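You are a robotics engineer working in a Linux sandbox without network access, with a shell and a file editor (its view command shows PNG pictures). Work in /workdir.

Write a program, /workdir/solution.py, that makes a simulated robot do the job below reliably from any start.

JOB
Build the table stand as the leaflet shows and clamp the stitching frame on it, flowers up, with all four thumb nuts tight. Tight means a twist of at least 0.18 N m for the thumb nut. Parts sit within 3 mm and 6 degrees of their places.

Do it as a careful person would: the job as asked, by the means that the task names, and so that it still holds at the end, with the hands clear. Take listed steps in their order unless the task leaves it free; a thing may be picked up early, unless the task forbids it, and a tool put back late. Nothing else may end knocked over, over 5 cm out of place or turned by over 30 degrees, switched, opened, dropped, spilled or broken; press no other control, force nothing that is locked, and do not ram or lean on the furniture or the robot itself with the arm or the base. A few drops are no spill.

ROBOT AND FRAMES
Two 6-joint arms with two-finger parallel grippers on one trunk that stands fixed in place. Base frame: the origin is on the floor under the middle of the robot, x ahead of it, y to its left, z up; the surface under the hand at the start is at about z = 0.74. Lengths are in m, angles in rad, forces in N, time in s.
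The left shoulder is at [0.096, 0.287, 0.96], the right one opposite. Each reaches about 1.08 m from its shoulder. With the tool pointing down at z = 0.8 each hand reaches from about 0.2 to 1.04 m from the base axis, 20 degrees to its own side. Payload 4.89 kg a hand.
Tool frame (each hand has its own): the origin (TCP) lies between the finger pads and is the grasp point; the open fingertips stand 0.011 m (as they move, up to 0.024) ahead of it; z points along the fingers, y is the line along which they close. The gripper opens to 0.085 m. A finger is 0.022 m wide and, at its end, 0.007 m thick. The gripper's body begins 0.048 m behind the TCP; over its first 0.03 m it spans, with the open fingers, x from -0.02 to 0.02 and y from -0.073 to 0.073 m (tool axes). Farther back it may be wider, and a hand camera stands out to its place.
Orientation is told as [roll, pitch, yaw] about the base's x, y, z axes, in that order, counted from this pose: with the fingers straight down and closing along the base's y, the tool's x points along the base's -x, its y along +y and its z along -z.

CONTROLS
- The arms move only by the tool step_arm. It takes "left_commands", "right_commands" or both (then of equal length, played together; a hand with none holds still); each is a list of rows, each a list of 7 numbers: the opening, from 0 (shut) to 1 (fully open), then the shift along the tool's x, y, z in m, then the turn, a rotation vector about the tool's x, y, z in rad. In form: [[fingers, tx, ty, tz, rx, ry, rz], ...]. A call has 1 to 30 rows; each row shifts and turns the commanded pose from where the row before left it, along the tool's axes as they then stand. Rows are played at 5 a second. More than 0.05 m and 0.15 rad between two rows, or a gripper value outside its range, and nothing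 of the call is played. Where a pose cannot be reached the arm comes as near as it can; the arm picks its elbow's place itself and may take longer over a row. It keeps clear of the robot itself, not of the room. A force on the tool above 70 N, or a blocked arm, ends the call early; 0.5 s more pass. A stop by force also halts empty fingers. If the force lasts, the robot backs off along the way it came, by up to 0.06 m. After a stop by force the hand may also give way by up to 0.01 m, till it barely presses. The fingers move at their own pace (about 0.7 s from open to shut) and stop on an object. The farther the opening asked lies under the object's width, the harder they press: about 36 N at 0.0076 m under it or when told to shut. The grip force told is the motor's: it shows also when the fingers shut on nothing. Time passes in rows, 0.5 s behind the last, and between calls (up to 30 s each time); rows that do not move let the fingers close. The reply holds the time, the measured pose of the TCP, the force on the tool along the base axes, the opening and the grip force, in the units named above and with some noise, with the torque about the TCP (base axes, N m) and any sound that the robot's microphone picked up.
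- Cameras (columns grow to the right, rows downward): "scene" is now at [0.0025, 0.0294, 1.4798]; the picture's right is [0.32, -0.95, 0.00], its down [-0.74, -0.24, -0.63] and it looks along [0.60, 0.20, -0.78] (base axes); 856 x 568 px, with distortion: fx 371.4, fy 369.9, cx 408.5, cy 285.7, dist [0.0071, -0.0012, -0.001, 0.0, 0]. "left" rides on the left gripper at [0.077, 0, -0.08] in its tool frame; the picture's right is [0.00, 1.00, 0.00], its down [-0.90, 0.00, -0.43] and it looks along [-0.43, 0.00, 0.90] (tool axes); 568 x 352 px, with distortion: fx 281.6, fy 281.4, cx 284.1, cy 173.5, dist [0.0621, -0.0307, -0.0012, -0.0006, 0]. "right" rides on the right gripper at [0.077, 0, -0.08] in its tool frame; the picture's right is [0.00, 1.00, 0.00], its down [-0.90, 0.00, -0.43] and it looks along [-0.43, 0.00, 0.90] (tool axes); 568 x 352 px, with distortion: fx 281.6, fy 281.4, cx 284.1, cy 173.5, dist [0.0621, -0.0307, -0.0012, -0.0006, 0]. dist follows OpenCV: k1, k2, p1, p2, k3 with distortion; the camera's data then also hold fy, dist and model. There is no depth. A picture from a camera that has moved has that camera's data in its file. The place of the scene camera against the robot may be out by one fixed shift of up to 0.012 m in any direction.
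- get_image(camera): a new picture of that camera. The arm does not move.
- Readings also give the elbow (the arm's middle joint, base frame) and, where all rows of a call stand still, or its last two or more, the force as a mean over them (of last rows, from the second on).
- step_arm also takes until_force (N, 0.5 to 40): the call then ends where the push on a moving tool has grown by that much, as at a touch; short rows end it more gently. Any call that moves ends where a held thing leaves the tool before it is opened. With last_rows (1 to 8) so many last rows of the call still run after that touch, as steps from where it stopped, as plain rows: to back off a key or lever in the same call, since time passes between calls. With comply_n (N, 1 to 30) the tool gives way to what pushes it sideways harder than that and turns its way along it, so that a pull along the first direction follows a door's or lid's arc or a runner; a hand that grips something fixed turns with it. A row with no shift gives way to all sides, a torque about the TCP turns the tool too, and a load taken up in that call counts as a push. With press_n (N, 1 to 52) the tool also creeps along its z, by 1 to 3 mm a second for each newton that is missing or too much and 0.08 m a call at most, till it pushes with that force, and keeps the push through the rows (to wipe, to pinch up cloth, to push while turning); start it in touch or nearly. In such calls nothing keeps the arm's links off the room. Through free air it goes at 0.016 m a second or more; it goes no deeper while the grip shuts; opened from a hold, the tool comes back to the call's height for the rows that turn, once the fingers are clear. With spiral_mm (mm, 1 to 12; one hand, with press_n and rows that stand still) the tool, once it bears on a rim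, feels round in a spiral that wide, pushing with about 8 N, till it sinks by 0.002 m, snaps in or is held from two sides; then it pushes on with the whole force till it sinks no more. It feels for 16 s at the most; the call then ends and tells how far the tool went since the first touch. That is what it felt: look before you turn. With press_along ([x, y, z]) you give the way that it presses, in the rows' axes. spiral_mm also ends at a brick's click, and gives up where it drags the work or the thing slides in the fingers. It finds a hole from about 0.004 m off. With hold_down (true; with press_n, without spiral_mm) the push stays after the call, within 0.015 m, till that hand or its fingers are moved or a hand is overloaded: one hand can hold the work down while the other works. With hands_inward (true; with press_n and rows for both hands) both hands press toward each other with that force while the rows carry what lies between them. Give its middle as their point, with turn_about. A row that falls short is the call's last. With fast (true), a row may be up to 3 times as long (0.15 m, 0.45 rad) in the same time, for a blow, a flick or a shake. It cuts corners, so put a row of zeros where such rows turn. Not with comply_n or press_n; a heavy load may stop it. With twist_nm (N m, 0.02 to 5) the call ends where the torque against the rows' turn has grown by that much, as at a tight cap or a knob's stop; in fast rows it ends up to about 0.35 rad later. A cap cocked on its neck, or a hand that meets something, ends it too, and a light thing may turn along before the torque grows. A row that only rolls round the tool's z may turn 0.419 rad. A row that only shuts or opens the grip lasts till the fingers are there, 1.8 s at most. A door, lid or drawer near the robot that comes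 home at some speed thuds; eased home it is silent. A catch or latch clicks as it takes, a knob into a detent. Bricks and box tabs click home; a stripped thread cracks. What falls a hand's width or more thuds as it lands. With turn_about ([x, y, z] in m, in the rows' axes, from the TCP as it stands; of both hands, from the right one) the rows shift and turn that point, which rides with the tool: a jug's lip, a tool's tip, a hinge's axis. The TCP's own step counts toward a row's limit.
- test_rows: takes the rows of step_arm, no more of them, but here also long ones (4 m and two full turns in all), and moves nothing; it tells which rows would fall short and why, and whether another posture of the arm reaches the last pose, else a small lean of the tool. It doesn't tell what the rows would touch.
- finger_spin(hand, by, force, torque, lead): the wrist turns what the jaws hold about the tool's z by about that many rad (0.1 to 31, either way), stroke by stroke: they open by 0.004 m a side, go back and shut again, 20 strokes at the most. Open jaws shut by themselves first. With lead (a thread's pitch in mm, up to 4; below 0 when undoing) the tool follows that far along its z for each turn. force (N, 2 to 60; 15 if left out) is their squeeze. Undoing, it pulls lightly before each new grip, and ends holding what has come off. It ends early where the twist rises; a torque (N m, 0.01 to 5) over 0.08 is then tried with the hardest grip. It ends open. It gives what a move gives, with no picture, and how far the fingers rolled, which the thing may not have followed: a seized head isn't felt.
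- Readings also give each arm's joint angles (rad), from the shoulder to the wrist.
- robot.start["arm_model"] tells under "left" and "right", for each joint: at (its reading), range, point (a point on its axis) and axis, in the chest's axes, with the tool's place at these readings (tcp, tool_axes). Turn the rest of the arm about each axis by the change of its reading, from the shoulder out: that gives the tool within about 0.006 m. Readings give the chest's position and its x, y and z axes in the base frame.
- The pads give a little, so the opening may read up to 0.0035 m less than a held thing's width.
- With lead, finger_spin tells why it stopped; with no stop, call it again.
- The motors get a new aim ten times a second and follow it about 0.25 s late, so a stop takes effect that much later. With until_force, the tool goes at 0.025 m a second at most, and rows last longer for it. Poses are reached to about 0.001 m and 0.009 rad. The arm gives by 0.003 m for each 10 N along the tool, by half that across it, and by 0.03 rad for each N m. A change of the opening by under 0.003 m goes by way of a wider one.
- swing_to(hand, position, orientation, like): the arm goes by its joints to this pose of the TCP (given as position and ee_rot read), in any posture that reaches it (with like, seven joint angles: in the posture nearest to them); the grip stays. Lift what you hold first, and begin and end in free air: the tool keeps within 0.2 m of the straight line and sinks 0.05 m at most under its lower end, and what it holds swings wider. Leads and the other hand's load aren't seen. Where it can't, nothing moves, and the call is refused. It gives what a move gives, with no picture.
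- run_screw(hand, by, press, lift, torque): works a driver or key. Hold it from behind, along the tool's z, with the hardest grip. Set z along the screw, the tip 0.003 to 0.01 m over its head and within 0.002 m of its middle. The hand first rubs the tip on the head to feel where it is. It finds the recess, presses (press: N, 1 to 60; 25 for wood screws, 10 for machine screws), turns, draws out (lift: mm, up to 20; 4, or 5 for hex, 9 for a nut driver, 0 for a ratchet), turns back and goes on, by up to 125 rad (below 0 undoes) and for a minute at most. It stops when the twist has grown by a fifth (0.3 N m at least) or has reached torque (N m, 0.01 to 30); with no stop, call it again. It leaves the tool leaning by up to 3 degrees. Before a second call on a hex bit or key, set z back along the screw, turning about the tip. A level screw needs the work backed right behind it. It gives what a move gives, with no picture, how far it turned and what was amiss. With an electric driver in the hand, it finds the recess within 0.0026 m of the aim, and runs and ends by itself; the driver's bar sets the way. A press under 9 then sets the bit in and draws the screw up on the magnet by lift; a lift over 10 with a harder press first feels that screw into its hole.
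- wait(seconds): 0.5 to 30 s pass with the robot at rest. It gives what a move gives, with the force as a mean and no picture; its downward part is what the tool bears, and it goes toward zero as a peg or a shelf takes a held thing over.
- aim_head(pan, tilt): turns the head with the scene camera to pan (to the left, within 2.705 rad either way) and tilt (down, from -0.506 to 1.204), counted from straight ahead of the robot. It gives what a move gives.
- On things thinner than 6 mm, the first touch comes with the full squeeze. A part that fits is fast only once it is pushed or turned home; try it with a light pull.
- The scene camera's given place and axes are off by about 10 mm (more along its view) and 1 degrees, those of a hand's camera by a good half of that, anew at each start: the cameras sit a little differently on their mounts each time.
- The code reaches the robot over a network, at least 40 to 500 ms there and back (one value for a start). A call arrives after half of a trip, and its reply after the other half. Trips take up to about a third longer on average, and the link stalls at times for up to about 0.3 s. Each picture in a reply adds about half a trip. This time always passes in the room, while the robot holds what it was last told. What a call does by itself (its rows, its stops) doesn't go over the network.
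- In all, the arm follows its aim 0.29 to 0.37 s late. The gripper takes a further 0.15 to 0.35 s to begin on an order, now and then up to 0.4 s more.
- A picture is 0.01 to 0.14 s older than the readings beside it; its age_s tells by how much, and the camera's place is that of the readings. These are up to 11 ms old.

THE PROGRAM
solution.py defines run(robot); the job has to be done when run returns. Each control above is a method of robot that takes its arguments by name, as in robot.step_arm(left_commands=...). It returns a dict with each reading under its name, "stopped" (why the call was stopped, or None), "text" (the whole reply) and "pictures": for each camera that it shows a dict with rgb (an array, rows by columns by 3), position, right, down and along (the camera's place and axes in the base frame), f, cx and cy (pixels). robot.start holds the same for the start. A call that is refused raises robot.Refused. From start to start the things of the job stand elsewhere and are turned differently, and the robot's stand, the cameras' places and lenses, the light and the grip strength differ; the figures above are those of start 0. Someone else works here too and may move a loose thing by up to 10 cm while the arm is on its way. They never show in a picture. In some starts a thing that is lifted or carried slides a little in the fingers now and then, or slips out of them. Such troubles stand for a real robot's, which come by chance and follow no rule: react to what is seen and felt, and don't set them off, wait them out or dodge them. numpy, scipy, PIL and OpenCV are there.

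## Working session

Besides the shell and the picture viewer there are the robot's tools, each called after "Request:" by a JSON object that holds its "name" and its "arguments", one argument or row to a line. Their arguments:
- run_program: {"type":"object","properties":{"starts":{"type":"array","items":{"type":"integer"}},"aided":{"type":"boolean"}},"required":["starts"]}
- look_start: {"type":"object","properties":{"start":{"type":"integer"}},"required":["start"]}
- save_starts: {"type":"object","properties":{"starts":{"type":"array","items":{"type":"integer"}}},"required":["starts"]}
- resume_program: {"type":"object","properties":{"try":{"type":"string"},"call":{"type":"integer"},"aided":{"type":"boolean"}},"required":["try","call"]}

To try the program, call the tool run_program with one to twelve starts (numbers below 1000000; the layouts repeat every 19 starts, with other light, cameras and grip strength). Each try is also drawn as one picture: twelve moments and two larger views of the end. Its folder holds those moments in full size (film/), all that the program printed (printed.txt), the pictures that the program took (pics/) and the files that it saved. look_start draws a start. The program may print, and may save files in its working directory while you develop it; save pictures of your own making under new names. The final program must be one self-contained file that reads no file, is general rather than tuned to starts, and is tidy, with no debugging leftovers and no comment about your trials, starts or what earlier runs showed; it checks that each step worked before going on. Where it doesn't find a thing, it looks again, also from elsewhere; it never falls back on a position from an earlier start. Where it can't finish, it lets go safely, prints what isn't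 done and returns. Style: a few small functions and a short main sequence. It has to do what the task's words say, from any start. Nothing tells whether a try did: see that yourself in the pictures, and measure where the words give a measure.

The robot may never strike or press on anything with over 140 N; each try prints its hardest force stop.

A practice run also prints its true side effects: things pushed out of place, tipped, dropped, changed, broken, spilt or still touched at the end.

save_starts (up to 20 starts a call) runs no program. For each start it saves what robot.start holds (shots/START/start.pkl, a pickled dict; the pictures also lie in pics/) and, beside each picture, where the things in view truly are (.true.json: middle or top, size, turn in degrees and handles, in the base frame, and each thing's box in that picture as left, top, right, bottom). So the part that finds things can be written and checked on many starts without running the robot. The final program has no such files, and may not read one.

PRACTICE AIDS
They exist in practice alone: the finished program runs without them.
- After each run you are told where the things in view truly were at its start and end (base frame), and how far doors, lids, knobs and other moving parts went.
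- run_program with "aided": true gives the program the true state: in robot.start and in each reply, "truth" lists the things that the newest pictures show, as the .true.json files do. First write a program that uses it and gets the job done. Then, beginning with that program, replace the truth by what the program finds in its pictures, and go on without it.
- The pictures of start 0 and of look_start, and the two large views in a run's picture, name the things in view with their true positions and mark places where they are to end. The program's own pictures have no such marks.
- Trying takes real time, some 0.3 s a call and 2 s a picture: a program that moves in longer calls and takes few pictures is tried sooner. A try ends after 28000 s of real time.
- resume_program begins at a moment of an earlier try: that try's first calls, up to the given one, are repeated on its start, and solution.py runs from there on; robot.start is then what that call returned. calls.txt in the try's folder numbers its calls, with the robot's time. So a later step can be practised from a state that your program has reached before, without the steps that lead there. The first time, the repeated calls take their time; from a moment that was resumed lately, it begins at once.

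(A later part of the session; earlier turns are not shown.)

Request:
{"name": "run_program", "arguments": {
  "starts": [1007,1008,1009,1010,1011,1012,1013,1014,1015,1016],
  "aided": false
}}

```text
start 1007: the program ran to its end; ended at 1530 s after 471 calls; force stops 0; side effects: none; picture: runs/031_start1007/film.png
truly, at the start (base frame, m): stand board middle [0.631, 0.26, 0.751], turned -90.0 degrees; stand leg middle [0.7, 0.043, 0.819], turned -93.0 degrees; toe clamp middle [0.435, 0.227, 0.75], turned 2.0 degrees; stand leg middle [0.696, -0.024, 0.819], turned -93.0 degrees; toe clamp middle [0.457, 0.011, 0.75], turned 134.0 degrees; stand leg middle [0.692, -0.09, 0.819], turned -93.0 degrees; toe clamp middle [0.611, 0.065, 0.75], turned 176.0 degrees; stand leg middle [0.689, -0.157, 0.819], turned -93.0 degrees; toe clamp middle [0.443, -0.068, 0.75], turned -149.0 degrees; side bar middle [0.716, 0.622, 0.75], turned 44.0 degrees; side bar middle [0.839, 0.361, 0.75], turned 7.0 degrees; stitching frame middle [0.518, 0.57, 0.747], turned -87.0 degrees; needle dish middle [0.53, -0.08, 0.752], turned 158.0 degrees; pincushion middle [0.834, 0.149, 0.762], turned 87.0 degrees; chart post middle [0.781, 0.015, 0.823], turned -90.0 degrees; stitch chart card middle [0.779, -0.12, 0.78], turned -90.0 degrees
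truly, at the end (base frame, m): stand board middle [0.631, 0.26, 0.751], turned -90.0 degrees; stand leg middle [0.534, 0.145, 0.821], turned 89.0 degrees; toe clamp middle [0.545, 0.145, 0.878], turned 90.0 degrees; stand leg middle [0.728, 0.375, 0.821], turned 179.0 degrees; toe clamp middle [0.717, 0.375, 0.878], turned -90.0 degrees; toe clamp middle [0.545, 0.376, 0.878], turned 90.0 degrees; stand leg middle [0.534, 0.375, 0.821], turned 89.0 degrees; toe clamp middle [0.717, 0.146, 0.878], turned -91.0 degrees; side bar middle [0.631, 0.38, 0.862], turned 90.0 degrees; side bar middle [0.63, 0.141, 0.862], turned -90.0 degrees; stitching frame middle [0.631, 0.26, 0.871], turned -90.0 degrees; needle dish middle [0.52, 0.299, 0.768], turned 90.0 degrees; pincushion middle [0.519, 0.205, 0.771], turned -17.0 degrees; chart post middle [0.753, 0.26, 0.825], turned -90.0 degrees; stitch chart card middle [0.753, 0.261, 0.924], turned 90.0 degrees; thumb nut middle [0.534, 0.375, 0.896], turned 3.0 degrees
setback: the dish is not in the grip
the stand is built and the frame is clamped

start 1008: the program ran to its end; ended at 1606 s after 488 calls; force stops 0; side effects: none; picture: runs/031_start1008/film.png
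truly, at the start (base frame, m): stand board middle [0.583, 0.162, 0.751], turned -91.0 degrees; stand leg middle [0.66, -0.053, 0.819], turned -94.0 degrees; toe clamp middle [0.578, -0.106, 0.75], turned -127.0 degrees; stand leg middle [0.656, -0.12, 0.819], turned -94.0 degrees; toe clamp middle [0.405, 0.004, 0.75], turned 1.0 degrees; stand leg middle [0.652, -0.186, 0.819], turned -94.0 degrees; toe clamp middle [0.49, -0.121, 0.75], turned 114.0 degrees; stand leg middle [0.647, -0.253, 0.819], turned -94.0 degrees; toe clamp middle [0.46, -0.253, 0.75], turned 126.0 degrees; side bar middle [0.639, 0.474, 0.75], turned -1.0 degrees; side bar middle [0.82, 0.429, 0.75], turned 35.0 degrees; stitching frame middle [0.496, 0.475, 0.747], turned -89.0 degrees; needle dish middle [0.554, -0.312, 0.752], turned -164.0 degrees; pincushion middle [0.553, -0.128, 0.763], turned 162.0 degrees; chart post middle [0.731, -0.085, 0.823], turned -90.0 degrees; stitch chart card middle [0.729, -0.22, 0.78], turned -90.0 degrees
truly, at the end (base frame, m): stand board middle [0.583, 0.162, 0.751], turned -91.0 degrees; stand leg middle [0.487, 0.278, 0.821], turned 88.0 degrees; toe clamp middle [0.668, 0.046, 0.878], turned -90.0 degrees; stand leg middle [0.484, 0.048, 0.821], turned 88.0 degrees; toe clamp middle [0.499, 0.278, 0.878], turned 89.0 degrees; stand leg middle [0.682, 0.275, 0.821], turned 178.0 degrees; toe clamp middle [0.67, 0.275, 0.878], turned -91.0 degrees; toe clamp middle [0.496, 0.049, 0.878], turned 90.0 degrees; side bar middle [0.585, 0.281, 0.862], turned 89.0 degrees; side bar middle [0.582, 0.042, 0.862], turned -91.0 degrees; stitching frame middle [0.583, 0.162, 0.871], turned -91.0 degrees; needle dish middle [0.472, 0.203, 0.768],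 turned -91.0 degrees; pincushion middle [0.47, 0.108, 0.771], turned -5.0 degrees; chart post middle [0.705, 0.16, 0.825], turned -91.0 degrees; stitch chart card middle [0.705, 0.16, 0.924], turned -91.0 degrees; thumb nut middle [0.484, 0.048, 0.896], turned -149.0 degrees
the stand is built and the frame is clamped

start 1009: the program ran to its end; ended at 1513 s after 468 calls; force stops 0; side effects: none; picture: runs/031_start1009/film.png
truly, at the start (base frame, m): stand board middle [0.579, 0.267, 0.751], turned -88.0 degrees; stand leg middle [0.599, 0.074, 0.819], turned -91.0 degrees; toe clamp middle [0.387, 0.07, 0.75], turned -11.0 degrees; stand leg middle [0.598, 0.007, 0.819], turned -91.0 degrees; toe clamp middle [0.351, 0.182, 0.75], turned -18.0 degrees; stand leg middle [0.597, -0.059, 0.819], turned -91.0 degrees; toe clamp middle [0.446, -0.057, 0.75], turned -38.0 degrees; stand leg middle [0.596, -0.126, 0.819], turned -91.0 degrees; toe clamp middle [0.441, -0.172, 0.75], turned -77.0 degrees; side bar middle [0.597, 0.577, 0.75], turned -6.0 degrees; side bar middle [0.742, 0.568, 0.75], turned -178.0 degrees; stitching frame middle [0.451, 0.579, 0.747], turned -90.0 degrees; needle dish middle [0.511, 0.054, 0.752], turned -68.0 degrees; pincushion middle [0.365, -0.17, 0.762], turned -13.0 degrees; chart post middle [0.705, 0.006, 0.823], turned -101.0 degrees; stitch chart card middle [0.678, -0.126, 0.78], turned -101.0 degrees
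truly, at the end (base frame, m): stand board middle [0.578, 0.267, 0.751], turned -88.0 degrees; toe clamp middle [0.489, 0.379, 0.878], turned 92.0 degrees; stand leg middle [0.672, 0.385, 0.821], turned -180.0 degrees; toe clamp middle [0.668, 0.154, 0.878], turned -89.0 degrees; stand leg middle [0.485, 0.149, 0.821], turned -180.0 degrees; toe clamp middle [0.495, 0.15, 0.878], turned 92.0 degrees; stand leg middle [0.478, 0.379, 0.821], turned 90.0 degrees; toe clamp middle [0.661, 0.385, 0.878], turned -89.0 degrees; side bar middle [0.582, 0.147, 0.862], turned -88.0 degrees; side bar middle [0.575, 0.386, 0.862], turned 92.0 degrees; stitching frame middle [0.579, 0.266, 0.871], turned -88.0 degrees; needle dish middle [0.466, 0.303, 0.768], turned -88.0 degrees; pincushion middle [0.468, 0.209, 0.771], turned -115.0 degrees; chart post middle [0.7, 0.27, 0.825], turned 91.0 degrees; stitch chart card middle [0.7, 0.271, 0.924], turned -89.0 degrees; thumb nut middle [0.478, 0.379, 0.896], turned 52.0 degrees
setback: the card slipped out
the stand is built and the frame is clamped

start 1010: the program ran to its end; ended at 1514 s after 447 calls; force stops 0; side effects: none; picture: runs/031_start1010/film.png
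truly, at the start (base frame, m): stand board middle [0.68, 0.306, 0.751], turned -93.0 degrees; stand leg middle [0.703, 0.083, 0.819], turned -89.0 degrees; toe clamp middle [0.518, 0.106, 0.75], turned -95.0 degrees; stand leg middle [0.705, 0.016, 0.819], turned -89.0 degrees; toe clamp middle [0.564, -0.03, 0.75], turned -147.0 degrees; stand leg middle [0.707, -0.05, 0.819], turned -89.0 degrees; toe clamp middle [0.489, 0.167, 0.75], turned 30.0 degrees; stand leg middle [0.709, -0.117, 0.819], turned -89.0 degrees; toe clamp middle [0.627, -0.106, 0.75], turned -103.0 degrees; side bar middle [0.666, 0.619, 0.75], turned 176.0 degrees; side bar middle [0.902, 0.582, 0.75], turned 123.0 degrees; stitching frame middle [0.532, 0.621, 0.747], turned -96.0 degrees; needle dish middle [0.618, 0.069, 0.752], turned -81.0 degrees; pincushion middle [0.629, -0.03, 0.769], turned 101.0 degrees; chart post middle [0.808, 0.054, 0.823], turned -88.0 degrees; stitch chart card middle [0.811, -0.081, 0.78], turned -88.0 degrees
truly, at the end (base frame, m): stand board middle [0.679, 0.306, 0.751], turned -93.0 degrees; stand leg middle [0.576, 0.197, 0.821], turned 85.0 degrees; toe clamp middle [0.587, 0.196, 0.878], turned 87.0 degrees; stand leg middle [0.783, 0.415, 0.821], turned 175.0 degrees; toe clamp middle [0.772, 0.416, 0.878], turned -93.0 degrees; stand leg middle [0.77, 0.186, 0.821], turned 175.0 degrees; toe clamp middle [0.6, 0.425, 0.878], turned 86.0 degrees; stand leg middle [0.589, 0.426, 0.821], turned 85.0 degrees; toe clamp middle [0.759, 0.186, 0.878], turned -93.0 degrees; side bar middle [0.673, 0.186, 0.862], turned -93.0 degrees; side bar middle [0.687, 0.425, 0.862], turned 87.0 degrees; stitching frame middle [0.68, 0.305, 0.871], turned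 -93.0 degrees; needle dish middle [0.57, 0.352, 0.768], turned -93.0 degrees; pincushion middle [0.564, 0.257, 0.771], turned -87.0 degrees; chart post middle [0.801, 0.299, 0.825], turned 86.0 degrees; stitch chart card middle [0.801, 0.3, 0.924], turned -94.0 degrees
the stand is built and the frame is clamped

start 1011: the program ran to its end; ended at 1597 s after 497 calls; force stops 0; side effects: none; picture: runs/031_start1011/film.png
truly, at the start (base frame, m): stand board middle [0.593, 0.212, 0.751], turned -91.0 degrees; stand leg middle [0.651, -0.021, 0.819], turned -95.0 degrees; toe clamp middle [0.415, 0.011, 0.75], turned -103.0 degrees; stand leg middle [0.645, -0.088, 0.819], turned -95.0 degrees; toe clamp middle [0.818, -0.109, 0.75], turned -155.0 degrees; stand leg middle [0.64, -0.154, 0.819], turned -95.0 degrees; toe clamp middle [0.415, -0.1, 0.75], turned -108.0 degrees; stand leg middle [0.634, -0.22, 0.819], turned -95.0 degrees; toe clamp middle [0.492, -0.161, 0.75], turned -109.0 degrees; side bar middle [0.638, 0.509, 0.75], turned -1.0 degrees; side bar middle [0.815, 0.546, 0.75], turned 178.0 degrees; stitching frame middle [0.514, 0.52, 0.747], turned -90.0 degrees; needle dish middle [0.514, 0.009, 0.752], turned 171.0 degrees; pincushion middle [0.48, -0.071, 0.762], turned 11.0 degrees; chart post middle [0.727, -0.031, 0.823], turned -87.0 degrees; stitch chart card middle [0.733, -0.166, 0.78], turned -87.0 degrees
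truly, at the end (base frame, m): stand board middle [0.593, 0.212, 0.751], turned -91.0 degrees; stand leg middle [0.494, 0.098, 0.821], turned 88.0 degrees; toe clamp middle [0.505, 0.098, 0.878], turned 89.0 degrees; stand leg middle [0.692, 0.325, 0.821], turned 178.0 degrees; toe clamp middle [0.508, 0.328, 0.878], turned 90.0 degrees; toe clamp middle [0.681, 0.325, 0.878], turned -90.0 degrees; stand leg middle [0.498, 0.328, 0.821], turned 88.0 degrees; toe clamp middle [0.677, 0.095, 0.878], turned -91.0 degrees; side bar middle [0.595, 0.331, 0.862], turned 90.0 degrees; side bar middle [0.591, 0.092, 0.862], turned -91.0 degrees; stitching frame middle [0.594, 0.211, 0.871], turned -91.0 degrees; needle dish middle [0.482, 0.254, 0.768], turned 89.0 degrees; pincushion middle [0.48, 0.158, 0.771], turned -96.0 degrees; chart post middle [0.715, 0.21, 0.825], turned -91.0 degrees; stitch chart card middle [0.714, 0.209, 0.924], turned 89.0 degrees; thumb nut middle [0.688, 0.095, 0.896], turned 65.0 degrees
setback: the dish slipped out
setback: the dish slipped out
the stand is built and the frame is clamped

start 1012: the program ran to its end; ended at 1670 s after 482 calls; force stops 0; side effects: none; picture: runs/031_start1012/film.png
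truly, at the start (base frame, m): stand board middle [0.59, 0.226, 0.751], turned -90.0 degrees; stand leg middle [0.649, 0.017, 0.819], turned -89.0 degrees; toe clamp middle [0.476, 0.028, 0.75], turned -58.0 degrees; stand leg middle [0.65, -0.05, 0.819], turned -89.0 degrees; toe clamp middle [0.388, 0.088, 0.75], turned -22.0 degrees; stand leg middle [0.651, -0.116, 0.819], turned -89.0 degrees; toe clamp middle [0.518, -0.222, 0.75], turned -110.0 degrees; stand leg middle [0.652, -0.183, 0.819], turned -89.0 degrees; toe clamp middle [0.802, -0.033, 0.75], turned -146.0 degrees; side bar middle [0.62, 0.513, 0.75], turned -8.0 degrees; side bar middle [0.846, 0.533, 0.75], turned -73.0 degrees; stitching frame middle [0.484, 0.534, 0.747], turned -95.0 degrees; needle dish middle [0.574, -0.057, 0.752], turned -86.0 degrees; pincushion middle [0.419, -0.115, 0.762], turned 90.0 degrees; chart post middle [0.728, -0.043, 0.823], turned -88.0 degrees; stitch chart card middle [0.731, -0.178, 0.78], turned -88.0 degrees
truly, at the end (base frame, m): stand board middle [0.59, 0.226, 0.751], turned -90.0 degrees; stand leg middle [0.492, 0.34, 0.821], turned 89.0 degrees; toe clamp middle [0.503, 0.341, 0.878], turned 92.0 degrees; stand leg middle [0.493, 0.11, 0.821], turned 179.0 degrees; toe clamp middle [0.675, 0.342, 0.878], turned -90.0 degrees; toe clamp middle [0.676, 0.112, 0.878], turned -89.0 degrees; stand leg middle [0.686, 0.341, 0.821], turned 89.0 degrees; toe clamp middle [0.504, 0.109, 0.878], turned 89.0 degrees; side bar middle [0.59, 0.105, 0.862], turned -90.0 degrees; side bar middle [0.589, 0.345, 0.862], turned 90.0 degrees; stitching frame middle [0.59, 0.224, 0.871], turned -90.0 degrees; needle dish middle [0.478, 0.265, 0.768], turned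 90.0 degrees; pincushion middle [0.478, 0.17, 0.771], turned -6.0 degrees; chart post middle [0.712, 0.226, 0.825], turned -89.0 degrees; stitch chart card middle [0.714, 0.227, 0.924], turned 91.0 degrees; thumb nut middle [0.688, 0.111, 0.896], turned 45.0 degrees
the stand is built and the frame is clamped

start 1013: the program ran to its end; ended at 1661 s after 472 calls; force stops 0; side effects: none; picture: runs/031_start1013/film.png
truly, at the start (base frame, m): stand board middle [0.581, 0.21, 0.751], turned -90.0 degrees; stand leg middle [0.649, -0.005, 0.819], turned -89.0 degrees; toe clamp middle [0.485, 0.02, 0.75], turned 125.0 degrees; stand leg middle [0.65, -0.072, 0.819], turned -89.0 degrees; toe clamp middle [0.557, -0.098, 0.75], turned -81.0 degrees; stand leg middle [0.652, -0.138, 0.819], turned -89.0 degrees; toe clamp middle [0.483, -0.139, 0.75], turned -100.0 degrees; stand leg middle [0.654, -0.205, 0.819], turned -89.0 degrees; toe clamp middle [0.579, -0.244, 0.75], turned -85.0 degrees; side bar middle [0.633, 0.52, 0.75], turned 0.0 degrees; side bar middle [0.782, 0.448, 0.75], turned 169.0 degrees; stitching frame middle [0.486, 0.538, 0.747], turned -85.0 degrees; needle dish middle [0.566, -0.011, 0.752], turned -66.0 degrees; pincushion middle [0.801, -0.081, 0.762], turned -136.0 degrees; chart post middle [0.731, -0.035, 0.823], turned -90.0 degrees; stitch chart card middle [0.729, -0.17, 0.78], turned -90.0 degrees
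truly, at the end (base frame, m): stand board middle [0.581, 0.21, 0.751], turned -90.0 degrees; stand leg middle [0.678, 0.325, 0.821], turned 179.0 degrees; toe clamp middle [0.495, 0.324, 0.878], turned 89.0 degrees; stand leg middle [0.484, 0.095, 0.821], turned 89.0 degrees; toe clamp middle [0.495, 0.094, 0.878], turned 90.0 degrees; toe clamp middle [0.666, 0.095, 0.878], turned -91.0 degrees; stand leg middle [0.484, 0.325, 0.821], turned 89.0 degrees; toe clamp middle [0.667, 0.326, 0.878], turned -91.0 degrees; side bar middle [0.581, 0.33, 0.862], turned 90.0 degrees; side bar middle [0.581, 0.09, 0.862], turned -90.0 degrees; stitching frame middle [0.581, 0.21, 0.871], turned -90.0 degrees; needle dish middle [0.468, 0.249, 0.768], turned 90.0 degrees; pincushion middle [0.469, 0.155, 0.771], turned 119.0 degrees; chart post middle [0.703, 0.21, 0.825], turned -89.0 degrees; stitch chart card middle [0.701, 0.21, 0.924], turned 91.0 degrees; thumb nut middle [0.484, 0.325, 0.896], turned -116.0 degrees
the stand is built and the frame is clamped

start 1014: the program ran to its end; ended at 1421 s after 446 calls; force stops 0; side effects: none; picture: runs/031_start1014/film.png
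truly, at the start (base frame, m): stand board middle [0.618, 0.254, 0.751], turned 5.0 degrees; stand leg middle [0.657, 0.053, 0.819], turned -90.0 degrees; toe clamp middle [0.473, 0.014, 0.75], turned -95.0 degrees; stand leg middle [0.657, -0.014, 0.819], turned -90.0 degrees; toe clamp middle [0.408, 0.052, 0.75], turned -45.0 degrees; stand leg middle [0.657, -0.08, 0.819], turned -90.0 degrees; toe clamp middle [0.483, -0.043, 0.75], turned -60.0 degrees; stand leg middle [0.657, -0.147, 0.819], turned -90.0 degrees; toe clamp middle [0.529, -0.175, 0.75], turned 103.0 degrees; side bar middle [0.608, 0.577, 0.75], turned 171.0 degrees; side bar middle [0.727, 0.584, 0.75], turned 178.0 degrees; stitching frame middle [0.473, 0.579, 0.747], turned -87.0 degrees; needle dish middle [0.586, 0.007, 0.752], turned 92.0 degrees; pincushion middle [0.875, -0.019, 0.762], turned 0.0 degrees; chart post middle [0.741, 0.007, 0.823], turned -93.0 degrees; stitch chart card middle [0.732, -0.127, 0.78], turned -93.0 degrees
truly, at the end (base frame, m): stand board middle [0.618, 0.254, 0.751], turned 6.0 degrees; stand leg middle [0.513, 0.146, 0.821], turned -176.0 degrees; toe clamp middle [0.724, 0.351, 0.878], turned 5.0 degrees; stand leg middle [0.494, 0.34, 0.821], turned 94.0 degrees; toe clamp middle [0.494, 0.328, 0.878], turned 6.0 degrees; stand leg middle [0.723, 0.362, 0.821], turned -176.0 degrees; toe clamp middle [0.74, 0.179, 0.878], turned -175.0 degrees; stand leg middle [0.742, 0.169, 0.821], turned -176.0 degrees; toe clamp middle [0.512, 0.157, 0.878], turned -175.0 degrees; side bar middle [0.736, 0.265, 0.862], turned 6.0 degrees; side bar middle [0.499, 0.242, 0.862], turned -174.0 degrees; stitching frame middle [0.618, 0.254, 0.871], turned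 5.0 degrees; needle dish middle [0.588, 0.139, 0.768], turned 6.0 degrees; pincushion middle [0.683, 0.148, 0.771], turned -85.0 degrees; chart post middle [0.606, 0.375, 0.825], turned 6.0 degrees; stitch chart card middle [0.607, 0.375, 0.924], turned -174.0 degrees
the stand is built and the frame is clamped

start 1015: the program ran to its end; ended at 916 s after 437 calls; force stops 0; side effects: none; picture: runs/031_start1015/film.png
truly, at the start (base frame, m): stand board middle [0.546, 0.116, 0.751], turned -92.0 degrees; stand leg middle [0.647, -0.112, 0.819], turned -90.0 degrees; toe clamp middle [0.552, -0.138, 0.75], turned -127.0 degrees; stand leg middle [0.647, -0.179, 0.819], turned -90.0 degrees; toe clamp middle [0.843, -0.222, 0.75], turned 174.0 degrees; stand leg middle [0.646, -0.245, 0.819], turned -90.0 degrees; toe clamp middle [0.573, -0.327, 0.75], turned -160.0 degrees; stand leg middle [0.646, -0.312, 0.819], turned -90.0 degrees; toe clamp middle [0.416, -0.36, 0.75], turned 46.0 degrees; side bar middle [0.647, 0.431, 0.75], turned -4.0 degrees; side bar middle [0.833, 0.453, 0.75], turned -90.0 degrees; stitching frame middle [0.505, 0.44, 0.747], turned -89.0 degrees; needle dish middle [0.809, 0.022, 0.752], turned 104.0 degrees; pincushion middle [0.807, -0.143, 0.762], turned 76.0 degrees; chart post middle [0.731, -0.135, 0.823], turned -90.0 degrees; stitch chart card middle [0.729, -0.27, 0.78], turned -90.0 degrees
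truly, at the end (base frame, m): stand board middle [0.546, 0.116, 0.751], turned -92.0 degrees; stand leg middle [0.639, -0.003, 0.821], turned 178.0 degrees; toe clamp middle [0.552, -0.138, 0.75], turned -127.0 degrees; stand leg middle [0.74, 0.223, 0.762], turned -2.0 degrees; toe clamp middle [0.843, -0.222, 0.75], turned 174.0 degrees; stand leg middle [0.445, 0.005, 0.821], turned -2.0 degrees; toe clamp middle [0.573, -0.327, 0.75], turned -160.0 degrees; stand leg middle [0.452, 0.235, 0.821], turned 88.0 degrees; toe clamp middle [0.416, -0.36, 0.75], turned 46.0 degrees; side bar middle [0.543, -0.004, 0.862], turned -92.0 degrees; side bar middle [0.562, 0.232, 0.818], turned 88.0 degrees; stitching frame middle [0.505, 0.44, 0.747], turned -89.0 degrees; needle dish middle [0.437, 0.159, 0.768], turned -92.0 degrees; pincushion middle [0.432, 0.065, 0.771], turned -34.0 degrees; chart post middle [0.731, -0.135, 0.823], turned -90.0 degrees; stitch chart card middle [0.729, -0.27, 0.78], turned -90.0 degrees
setback: the dish slipped out
setback: the side bar slipped out
setback: the side bar does not sit in its place
setback: the side bar does not sit in its place
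setback: the side bar does not sit in its place
setback: the side bar does not go in
setback: the side bar is not in the grip
setback: the side bar is not in the grip
setback: no side bar can be taken
stopped: no side bar can be taken
not done: side bar, frame, toe clamp, toe clamp, toe clamp, toe clamp, thumb nut, thumb nut, thumb nut, thumb nut, chart post, card

start 1016: the program ran to its end; ended at 1639 s after 465 calls; force stops 0; side effects: none; picture: runs/031_start1016/film.png
truly, at the start (base frame, m): stand board middle [0.581, 0.21, 0.751], turned -90.0 degrees; stand leg middle [0.66, 0.004, 0.819], turned -90.0 degrees; toe clamp middle [0.52, 0.015, 0.75], turned -155.0 degrees; stand leg middle [0.66, -0.063, 0.819], turned -90.0 degrees; toe clamp middle [0.502, -0.098, 0.75], turned -20.0 degrees; stand leg middle [0.659, -0.129, 0.819], turned -90.0 degrees; toe clamp middle [0.444, -0.086, 0.75], turned 177.0 degrees; stand leg middle [0.659, -0.196, 0.819], turned -90.0 degrees; toe clamp middle [0.455, -0.188, 0.75], turned -175.0 degrees; side bar middle [0.769, 0.467, 0.75], turned 179.0 degrees; side bar middle [0.682, 0.565, 0.75], turned -2.0 degrees; stitching frame middle [0.54, 0.518, 0.747], turned -100.0 degrees; needle dish middle [0.582, 0.007, 0.752], turned -94.0 degrees; pincushion middle [0.815, -0.007, 0.762], turned -177.0 degrees; chart post middle [0.731, -0.035, 0.823], turned -90.0 degrees; stitch chart card middle [0.729, -0.17, 0.78], turned -90.0 degrees
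truly, at the end (base frame, m): stand board middle [0.581, 0.21, 0.751], turned -90.0 degrees; stand leg middle [0.484, 0.325, 0.821], turned 89.0 degrees; toe clamp middle [0.495, 0.094, 0.878], turned 90.0 degrees; stand leg middle [0.484, 0.095, 0.821], turned 89.0 degrees; toe clamp middle [0.667, 0.325, 0.878], turned -90.0 degrees; toe clamp middle [0.494, 0.324, 0.878], turned 90.0 degrees; stand leg middle [0.678, 0.325, 0.821], turned 89.0 degrees; toe clamp middle [0.667, 0.094, 0.878], turned -90.0 degrees; side bar middle [0.581, 0.09, 0.862], turned -90.0 degrees; side bar middle [0.581, 0.33, 0.862], turned 90.0 degrees; stitching frame middle [0.581, 0.209, 0.871], turned -90.0 degrees; needle dish middle [0.468, 0.249, 0.768], turned -90.0 degrees; pincushion middle [0.469, 0.155, 0.771], turned -11.0 degrees; chart post middle [0.703, 0.21, 0.825], turned -89.0 degrees; stitch chart card middle [0.701, 0.21, 0.924], turned 91.0 degrees; thumb nut middle [0.484, 0.325, 0.896], turned 77.0 degrees
the stand is built and the frame is clamped
```

```bash
cd /workdir && cmp solution.py sol_031.py && echo same; ls runs/031_start1015 runs/031_start1015/film; ls runs/031_start1015/pics | wc -l; cat runs/031_start1015/printed.txt; head -5 runs/031_start1015/calls.txt | cut -c1-300
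```

```text
same
runs/031_start1015:
calls.txt
film
film.png
pics
printed.txt
solution.py

runs/031_start1015/film:
00_0s.png
01_30s.png
02_77s.png
03_111s.png
04_162s.png
05_206s.png
06_293s.png
07_367s.png
08_511s.png
09_636s.png
10_854s.png
11_916s.png
244
setback: the dish slipped out
setback: the side bar slipped out
setback: the side bar does not sit in its place
setback: the side bar does not sit in its place
setback: the side bar does not sit in its place
setback: the side bar does not go in
setback: the side bar is not in the grip
setback: the side bar is not in the grip
setback: no side bar can be taken
stopped: no side bar can be taken
not done: side bar, frame, toe clamp, toe clamp, toe clamp, toe clamp, thumb nut, thumb nut, thumb nut, thumb nut, chart post, card
1 2.9 s step_arm
2 5.9 s step_arm
3 5.9 s get_image
4 7.9 s step_arm
5 8.0 s get_image
```

View /workdir/runs/031_start1015/film.png

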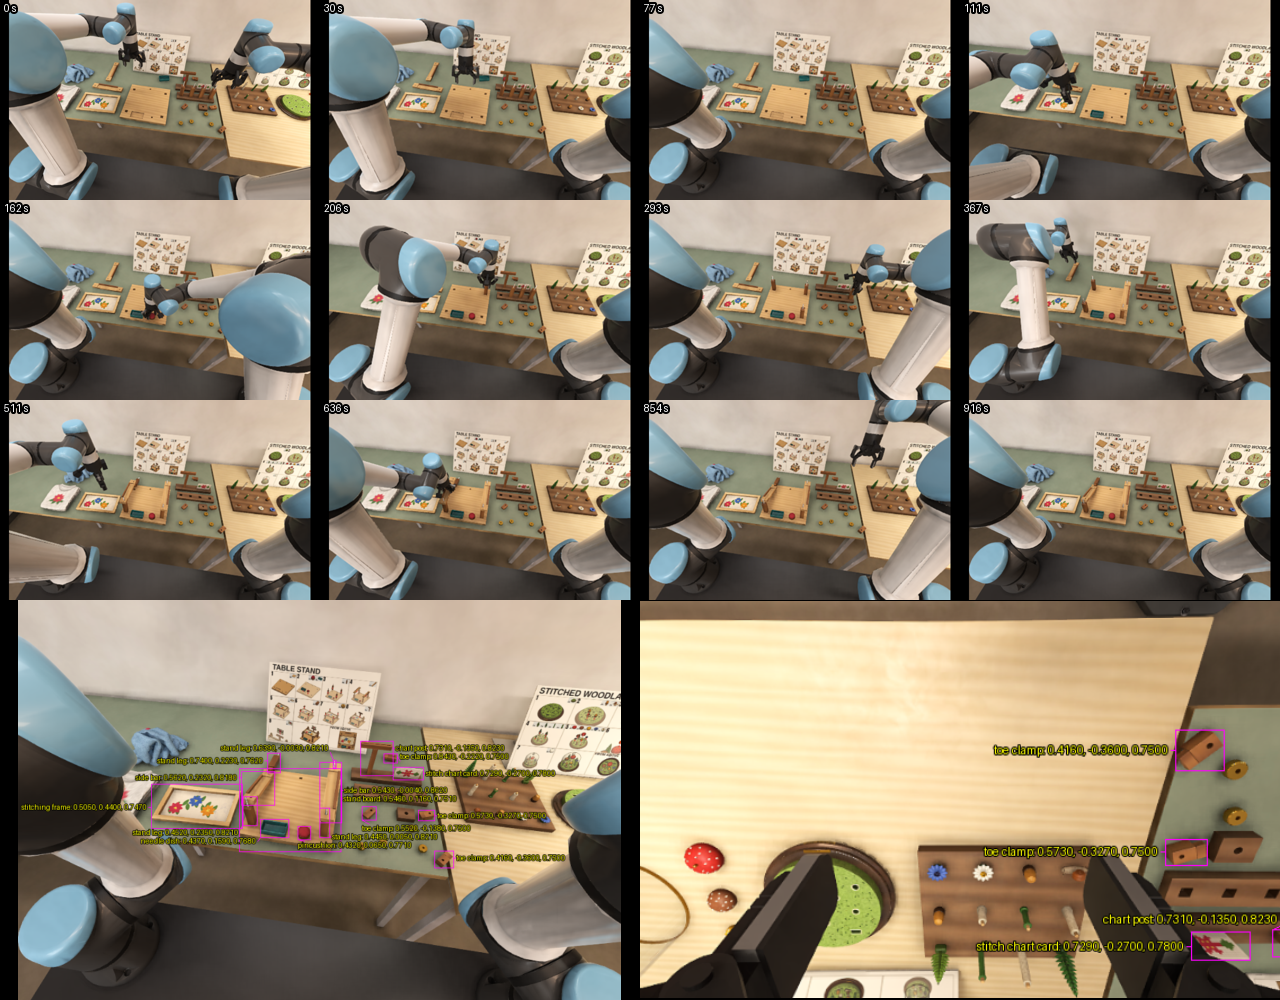

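```bash
cd /workdir && ls runs/031_start1015/pics | grep png | tr '\n' ' ' | cut -c1-2600; echo; cat runs/031_start1015/pics/$(ls runs/031_start1015/pics | grep json | sed -n 50p) | head -c 900; echo; awk '{printf "%s:%s:%s ", $1,$2,substr($4,1,1)}' runs/031_start1015/calls.txt | cut -c1500-6000
```

```text
000_left.png 000_right.png 000_scene.png 004_left.png 006_left.png 008_left.png 011_left.png 013_left.png 015_left.png 018_left.png 020_left.png 023_left.png 025_left.png 029_right.png 031_right.png 034_right.png 036_right.png 039_right.png 041_right.png 044_right.png 046_right.png 049_right.png 051_right.png 055_left.png 063_left.png 070_left.png 073_left.png 075_left.png 078_left.png 082_right.png 088_right.png 105_right.png 109_left.png 115_left.png 132_left.png 134_left.png 140_left.png 150_left.png 154_right.png 160_right.png 165_right.png 175_right.png 177_right.png 183_right.png 193_right.png 197_left.png 202_left.png 213_left.png 217_left.png 228_left.png 230_left.png 232_left.png 234_left.png 237_left.png 242_left.png 254_left.png 259_left.png 262_left.png 264_left.png 266_left.png 268_left.png 273_left.png 283_left.png 288_left.png 291_left.png 293_left.png 295_left.png 297_left.png 302_left.png 309_left.png 315_left.png 320_left.png 323_left.png 325_left.png 327_left.png 329_left.png 334_left.png 341_left.png 347_left.png 353_left.png 362_left.png 364_left.png 366_left.png 368_left.png 370_left.png 380_left.png 387_left.png 397_left.png 404_left.png 406_left.png 408_left.png 410_left.png 414_right.png 416_right.png 418_right.png 420_right.png 422_right.png 424_right.png 427_left.png 429_left.png 431_left.png 433_left.png 435_left.png 437_left.png 440_left.png 442_left.png 449_left.png 451_left.png 453_left.png 455_left.png 458_right.png 461_right.png 463_right.png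 465_right.png 467_right.png 469_right.png 472_left.png 474_left.png 476_left.png 478_left.png 480_left.png 482_left.png 

{"position": [0.8045, 0.5039, 1.06], "right": [0.9331, -0.3594, 0.0003], "down": [-0.3431, -0.8906, 0.2986], "along": [-0.107, -0.2787, -0.9544], "f": 281.6, "cx": 284.1, "cy": 173.5, "fy": 281.4, "dist": [0.0621, -0.0307, -0.0012, -0.0006, 0], "model": "radial", "age_s": 0.033}
s 140:275.8:s 141:277.1:s 142:278.8:s 143:280.6:s 144:282.0:s 145:283.7:s 146:283.7:g 147:288.4:s 148:288.4:g 149:292.7:s 150:294.2:s 151:295.9:s 152:302.4:s 153:302.5:g 154:303.9:s 155:308.6:s 156:309.5:s 157:310.8:s 158:312.5:s 159:314.5:s 160:316.4:s 161:318.1:s 162:318.2:g 163:323.3:s 164:327.0:s 165:327.1:g 166:331.4:s 167:332.9:s 168:334.6:s 169:338.9:s 170:339.0:g 171:340.9:s 172:342.6:s 173:343.9:s 174:345.7:s 175:347.0:s 176:348.7:s 177:352.6:s 178:353.7:s 179:355.4:s 180:355.5:g 181:362.4:s 182:367.3:s 183:367.4:g 184:371.6:s 185:373.6:s 186:375.3:s 187:378.3:s 188:379.8:w 189:381.1:s 190:383.1:s 191:389.8:s 192:391.7:s 193:391.8:g 194:395.3:s 195:395.4:g 196:399.0:s 197:399.0:g 198:402.8:s 199:402.9:g 200:412.3:s 201:412.3:g 202:416.5:s 203:418.7:s 204:420.4:s 205:426.8:s 206:426.8:g 207:428.7:s 208:430.5:s 209:431.8:s 210:433.5:s 211:434.8:s 212:436.5:s 213:438.0:s 214:441.5:s 215:444.2:s 216:445.9:s 217:446.0:g 218:447.6:w 219:448.9:s 220:450.7:s 221:455.6:s 222:455.6:g 223:459.2:s 224:459.3:g 225:462.8:s 226:462.9:g 227:466.6:s 228:466.7:g 229:471.9:s 230:471.9:g 231:476.1:s 232:478.3:s 233:480.0:s 234:481.9:s 235:482.0:g 236:483.9:s 237:485.6:s 238:486.9:s 239:488.6:s 240:492.5:s 241:494.4:s 242:495.9:s 243:497.6:s 244:497.7:g 245:499.3:w 246:500.7:s 247:502.4:s 248:507.3:s 249:507.4:g 250:510.9:s 251:511.0:g 252:514.5:s 253:514.6:g 254:518.4:s 255:518.4:g 256:523.5:s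 257:523.6:g 258:527.8:s 259:529.8:s 260:531.5:s 261:533.7:s 262:533.8:g 263:535.7:s 264:537.4:s 265:541.3:s 266:543.5:s 267:545.6:s 268:545.6:g 269:547.6:s 270:549.3:s 271:553.2:s 272:554.7:s 273:556.6:s 274:556.7:g 275:558.4:w 276:559.7:s 277:561.4:s 278:566.3:s 279:566.4:g 280:570.0:s 281:570.0:g 282:573.6:s 283:573.6:g 284:577.4:s 285:577.5:g 286:582.8:s 287:582.8:g 288:587.0:s 289:589.2:s 290:590.9:s 291:593.1:s 292:593.2:g 293:595.1:s 294:596.8:s 295:600.7:s 296:602.8:s 297:604.9:s 298:605.0:g 299:606.9:s 300:608.6:s 301:612.5:s 302:614.6:s 303:616.8:s 304:616.8:g 305:618.7:s 306:620.4:s 307:624.3:s 308:626.5:s 309:628.6:s 310:628.6:g 311:630.5:s 312:632.2:s 313:636.2:s 314:638.3:s 315:639.8:w 316:642.0:s 317:647.5:s 318:647.6:g 319:651.1:s 320:651.2:g 321:655.0:s 322:655.0:g 323:658.8:s 324:658.9:g 325:663.5:s 326:663.6:g 327:667.2:s 328:668.5:s 329:670.2:s 330:671.5:s 331:673.2:s 332:675.0:s 333:677.1:s 334:679.2:s 335:679.3:g 336:682.7:s 337:684.0:s 338:685.7:s 339:687.5:s 340:689.6:s 341:691.7:s 342:691.8:g 343:695.2:s 344:696.5:s 345:698.3:s 346:700.0:s 347:702.1:s 348:703.4:s 349:705.1:s 350:707.0:s 351:707.1:g 352:711.3:s 353:713.0:s 354:714.6:w 355:715.9:s 356:717.8:s 357:722.9:s 358:723.0:g 359:726.5:s 360:726.6:g 361:730.2:s 362:730.2:g 363:734.0:s 364:734.1:g 365:744.6:s 366:747.5:s 367:747.6:g 368:749.4:s 369:749.4:g 370:751.2:s 371:751.2:g 372:753.6:s 373:753.7:g 374:755.4:s 375:755.5:g 376:757.5:s 377:757.5:g 378:761.5:s 379:763.4:s 380:763.5:g 381:765.5:s 382:765.5:g 383:767.3:s 384:767.4:g 385:769.9:s 386:770.0:g 387:771.7:s 388:771.8:g 389:773.8:s 390:773.8:g 391:810.6:s 392:810.7:g 393:812.1:s 394:812.1:g 395:816.4:s 396:818.3:s 397:819.9:w 398:821.4:s 399:823.3:s 400:825.8:s 401:825.9:g 402:829.4:s 403:829.5:g 404:833.1:s 405:833.1:g 406:836.9:s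 407:837.0:g 408:849.2:s 409:852.1:s 410:852.2:g 411:854.2:s 412:854.2:g 413:856.0:s 414:856.1:g 415:858.4:s 416:858.5:g 417:860.3:s 418:860.3:g 419:862.3:s 420:862.4:g 421:866.3:s 422:868.2:s 423:868.3:g 424:870.3:s 425:870.3:g 426:872.1:s 427:872.2:g 428:874.7:s 429:874.8:g 430:876.5:s 431:876.6:g 432:878.6:s 433:878.6:g 434:910.2:w 435:911.2:s 436:912.9:s 437:915.8:s 
```

```bash
cd /workdir && cat > pm.py <<'E'
# pm.py run cols scale names... : montage of a run's own pictures
import sys,glob,cv2,numpy as np
run,cols,sc=sys.argv[1],int(sys.argv[2]),float(sys.argv[3]); ims=[]
for n in sys.argv[4:]:
    n,*c=n.split(':'); f=glob.glob('runs/%s/pics/%03d_*.png'%(run,int(n)))[0]; im=cv2.imread(f)
    if c: x,y,r=map(int,c[0].split(',')); im=cv2.getRectSubPix(im,(2*r,int(2*r*352/568)),(x,y))
    im=cv2.resize(im,(int(568*sc),int(352*sc)),interpolation=cv2.INTER_CUBIC); cv2.putText(im,n,(4,18),0,.6,(0,255,255),2); ims.append(im)
ims+=[np.zeros_like(ims[0])]*(-len(ims)%cols)
cv2.imwrite('v/s.png',np.vstack([np.hstack(ims[i:i+cols]) for i in range(0,len(ims),cols)]))
E
python pm.py 031_start1015 3 1.05 217 228 237 242 254 259 262 264 266 268 273 283
```

```text
(no output)
```

View /workdir/v/s.png

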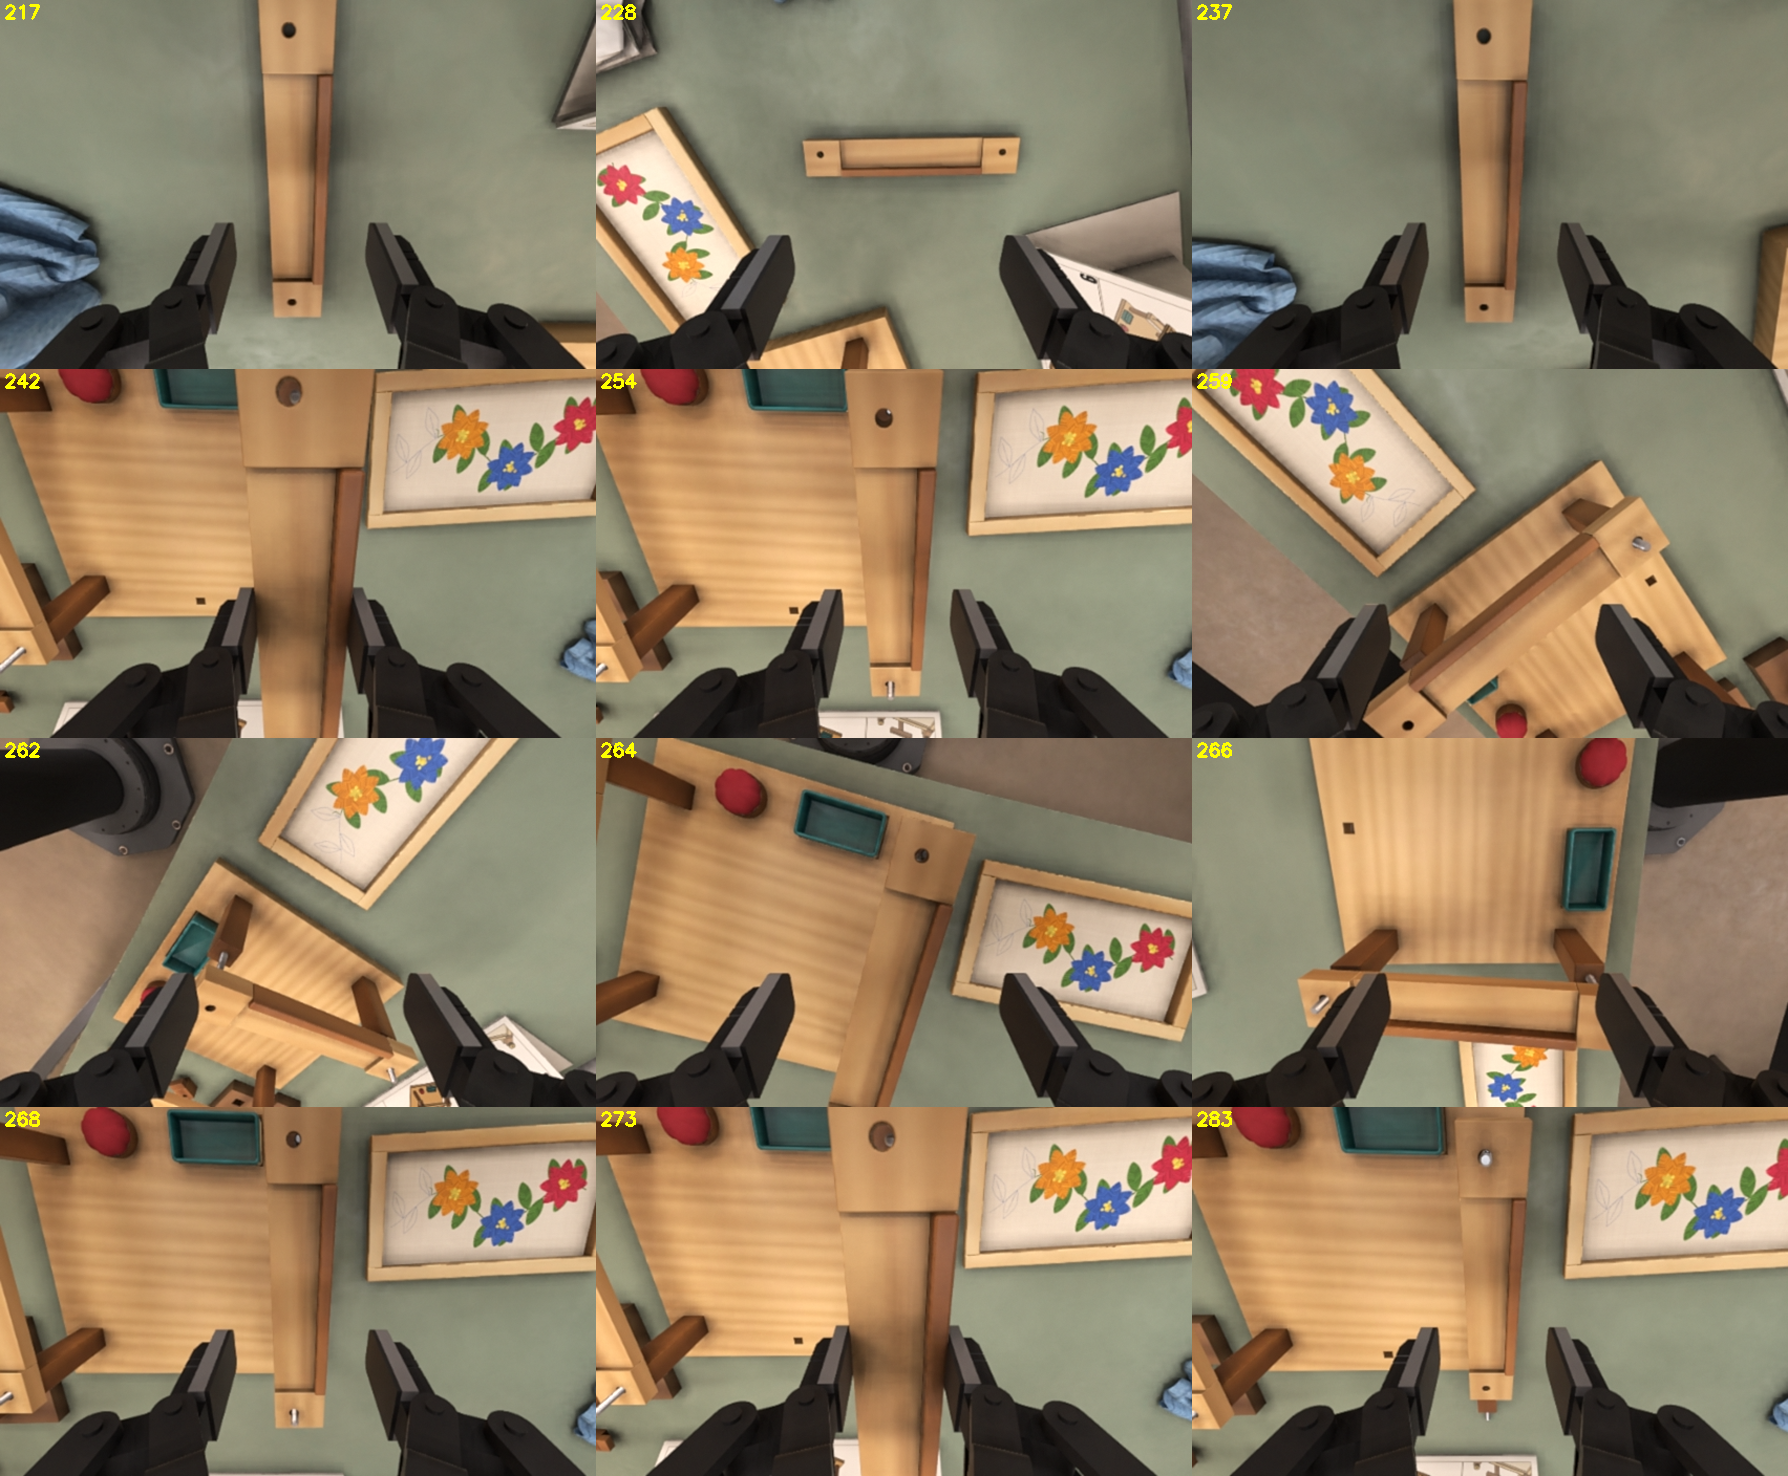

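```bash
cd /workdir && python pm.py 031_start1015 3 1.05 288 291 293 295 297 302 309 315 320 323 327 334 341 347 353
```

```text
(no output)
```

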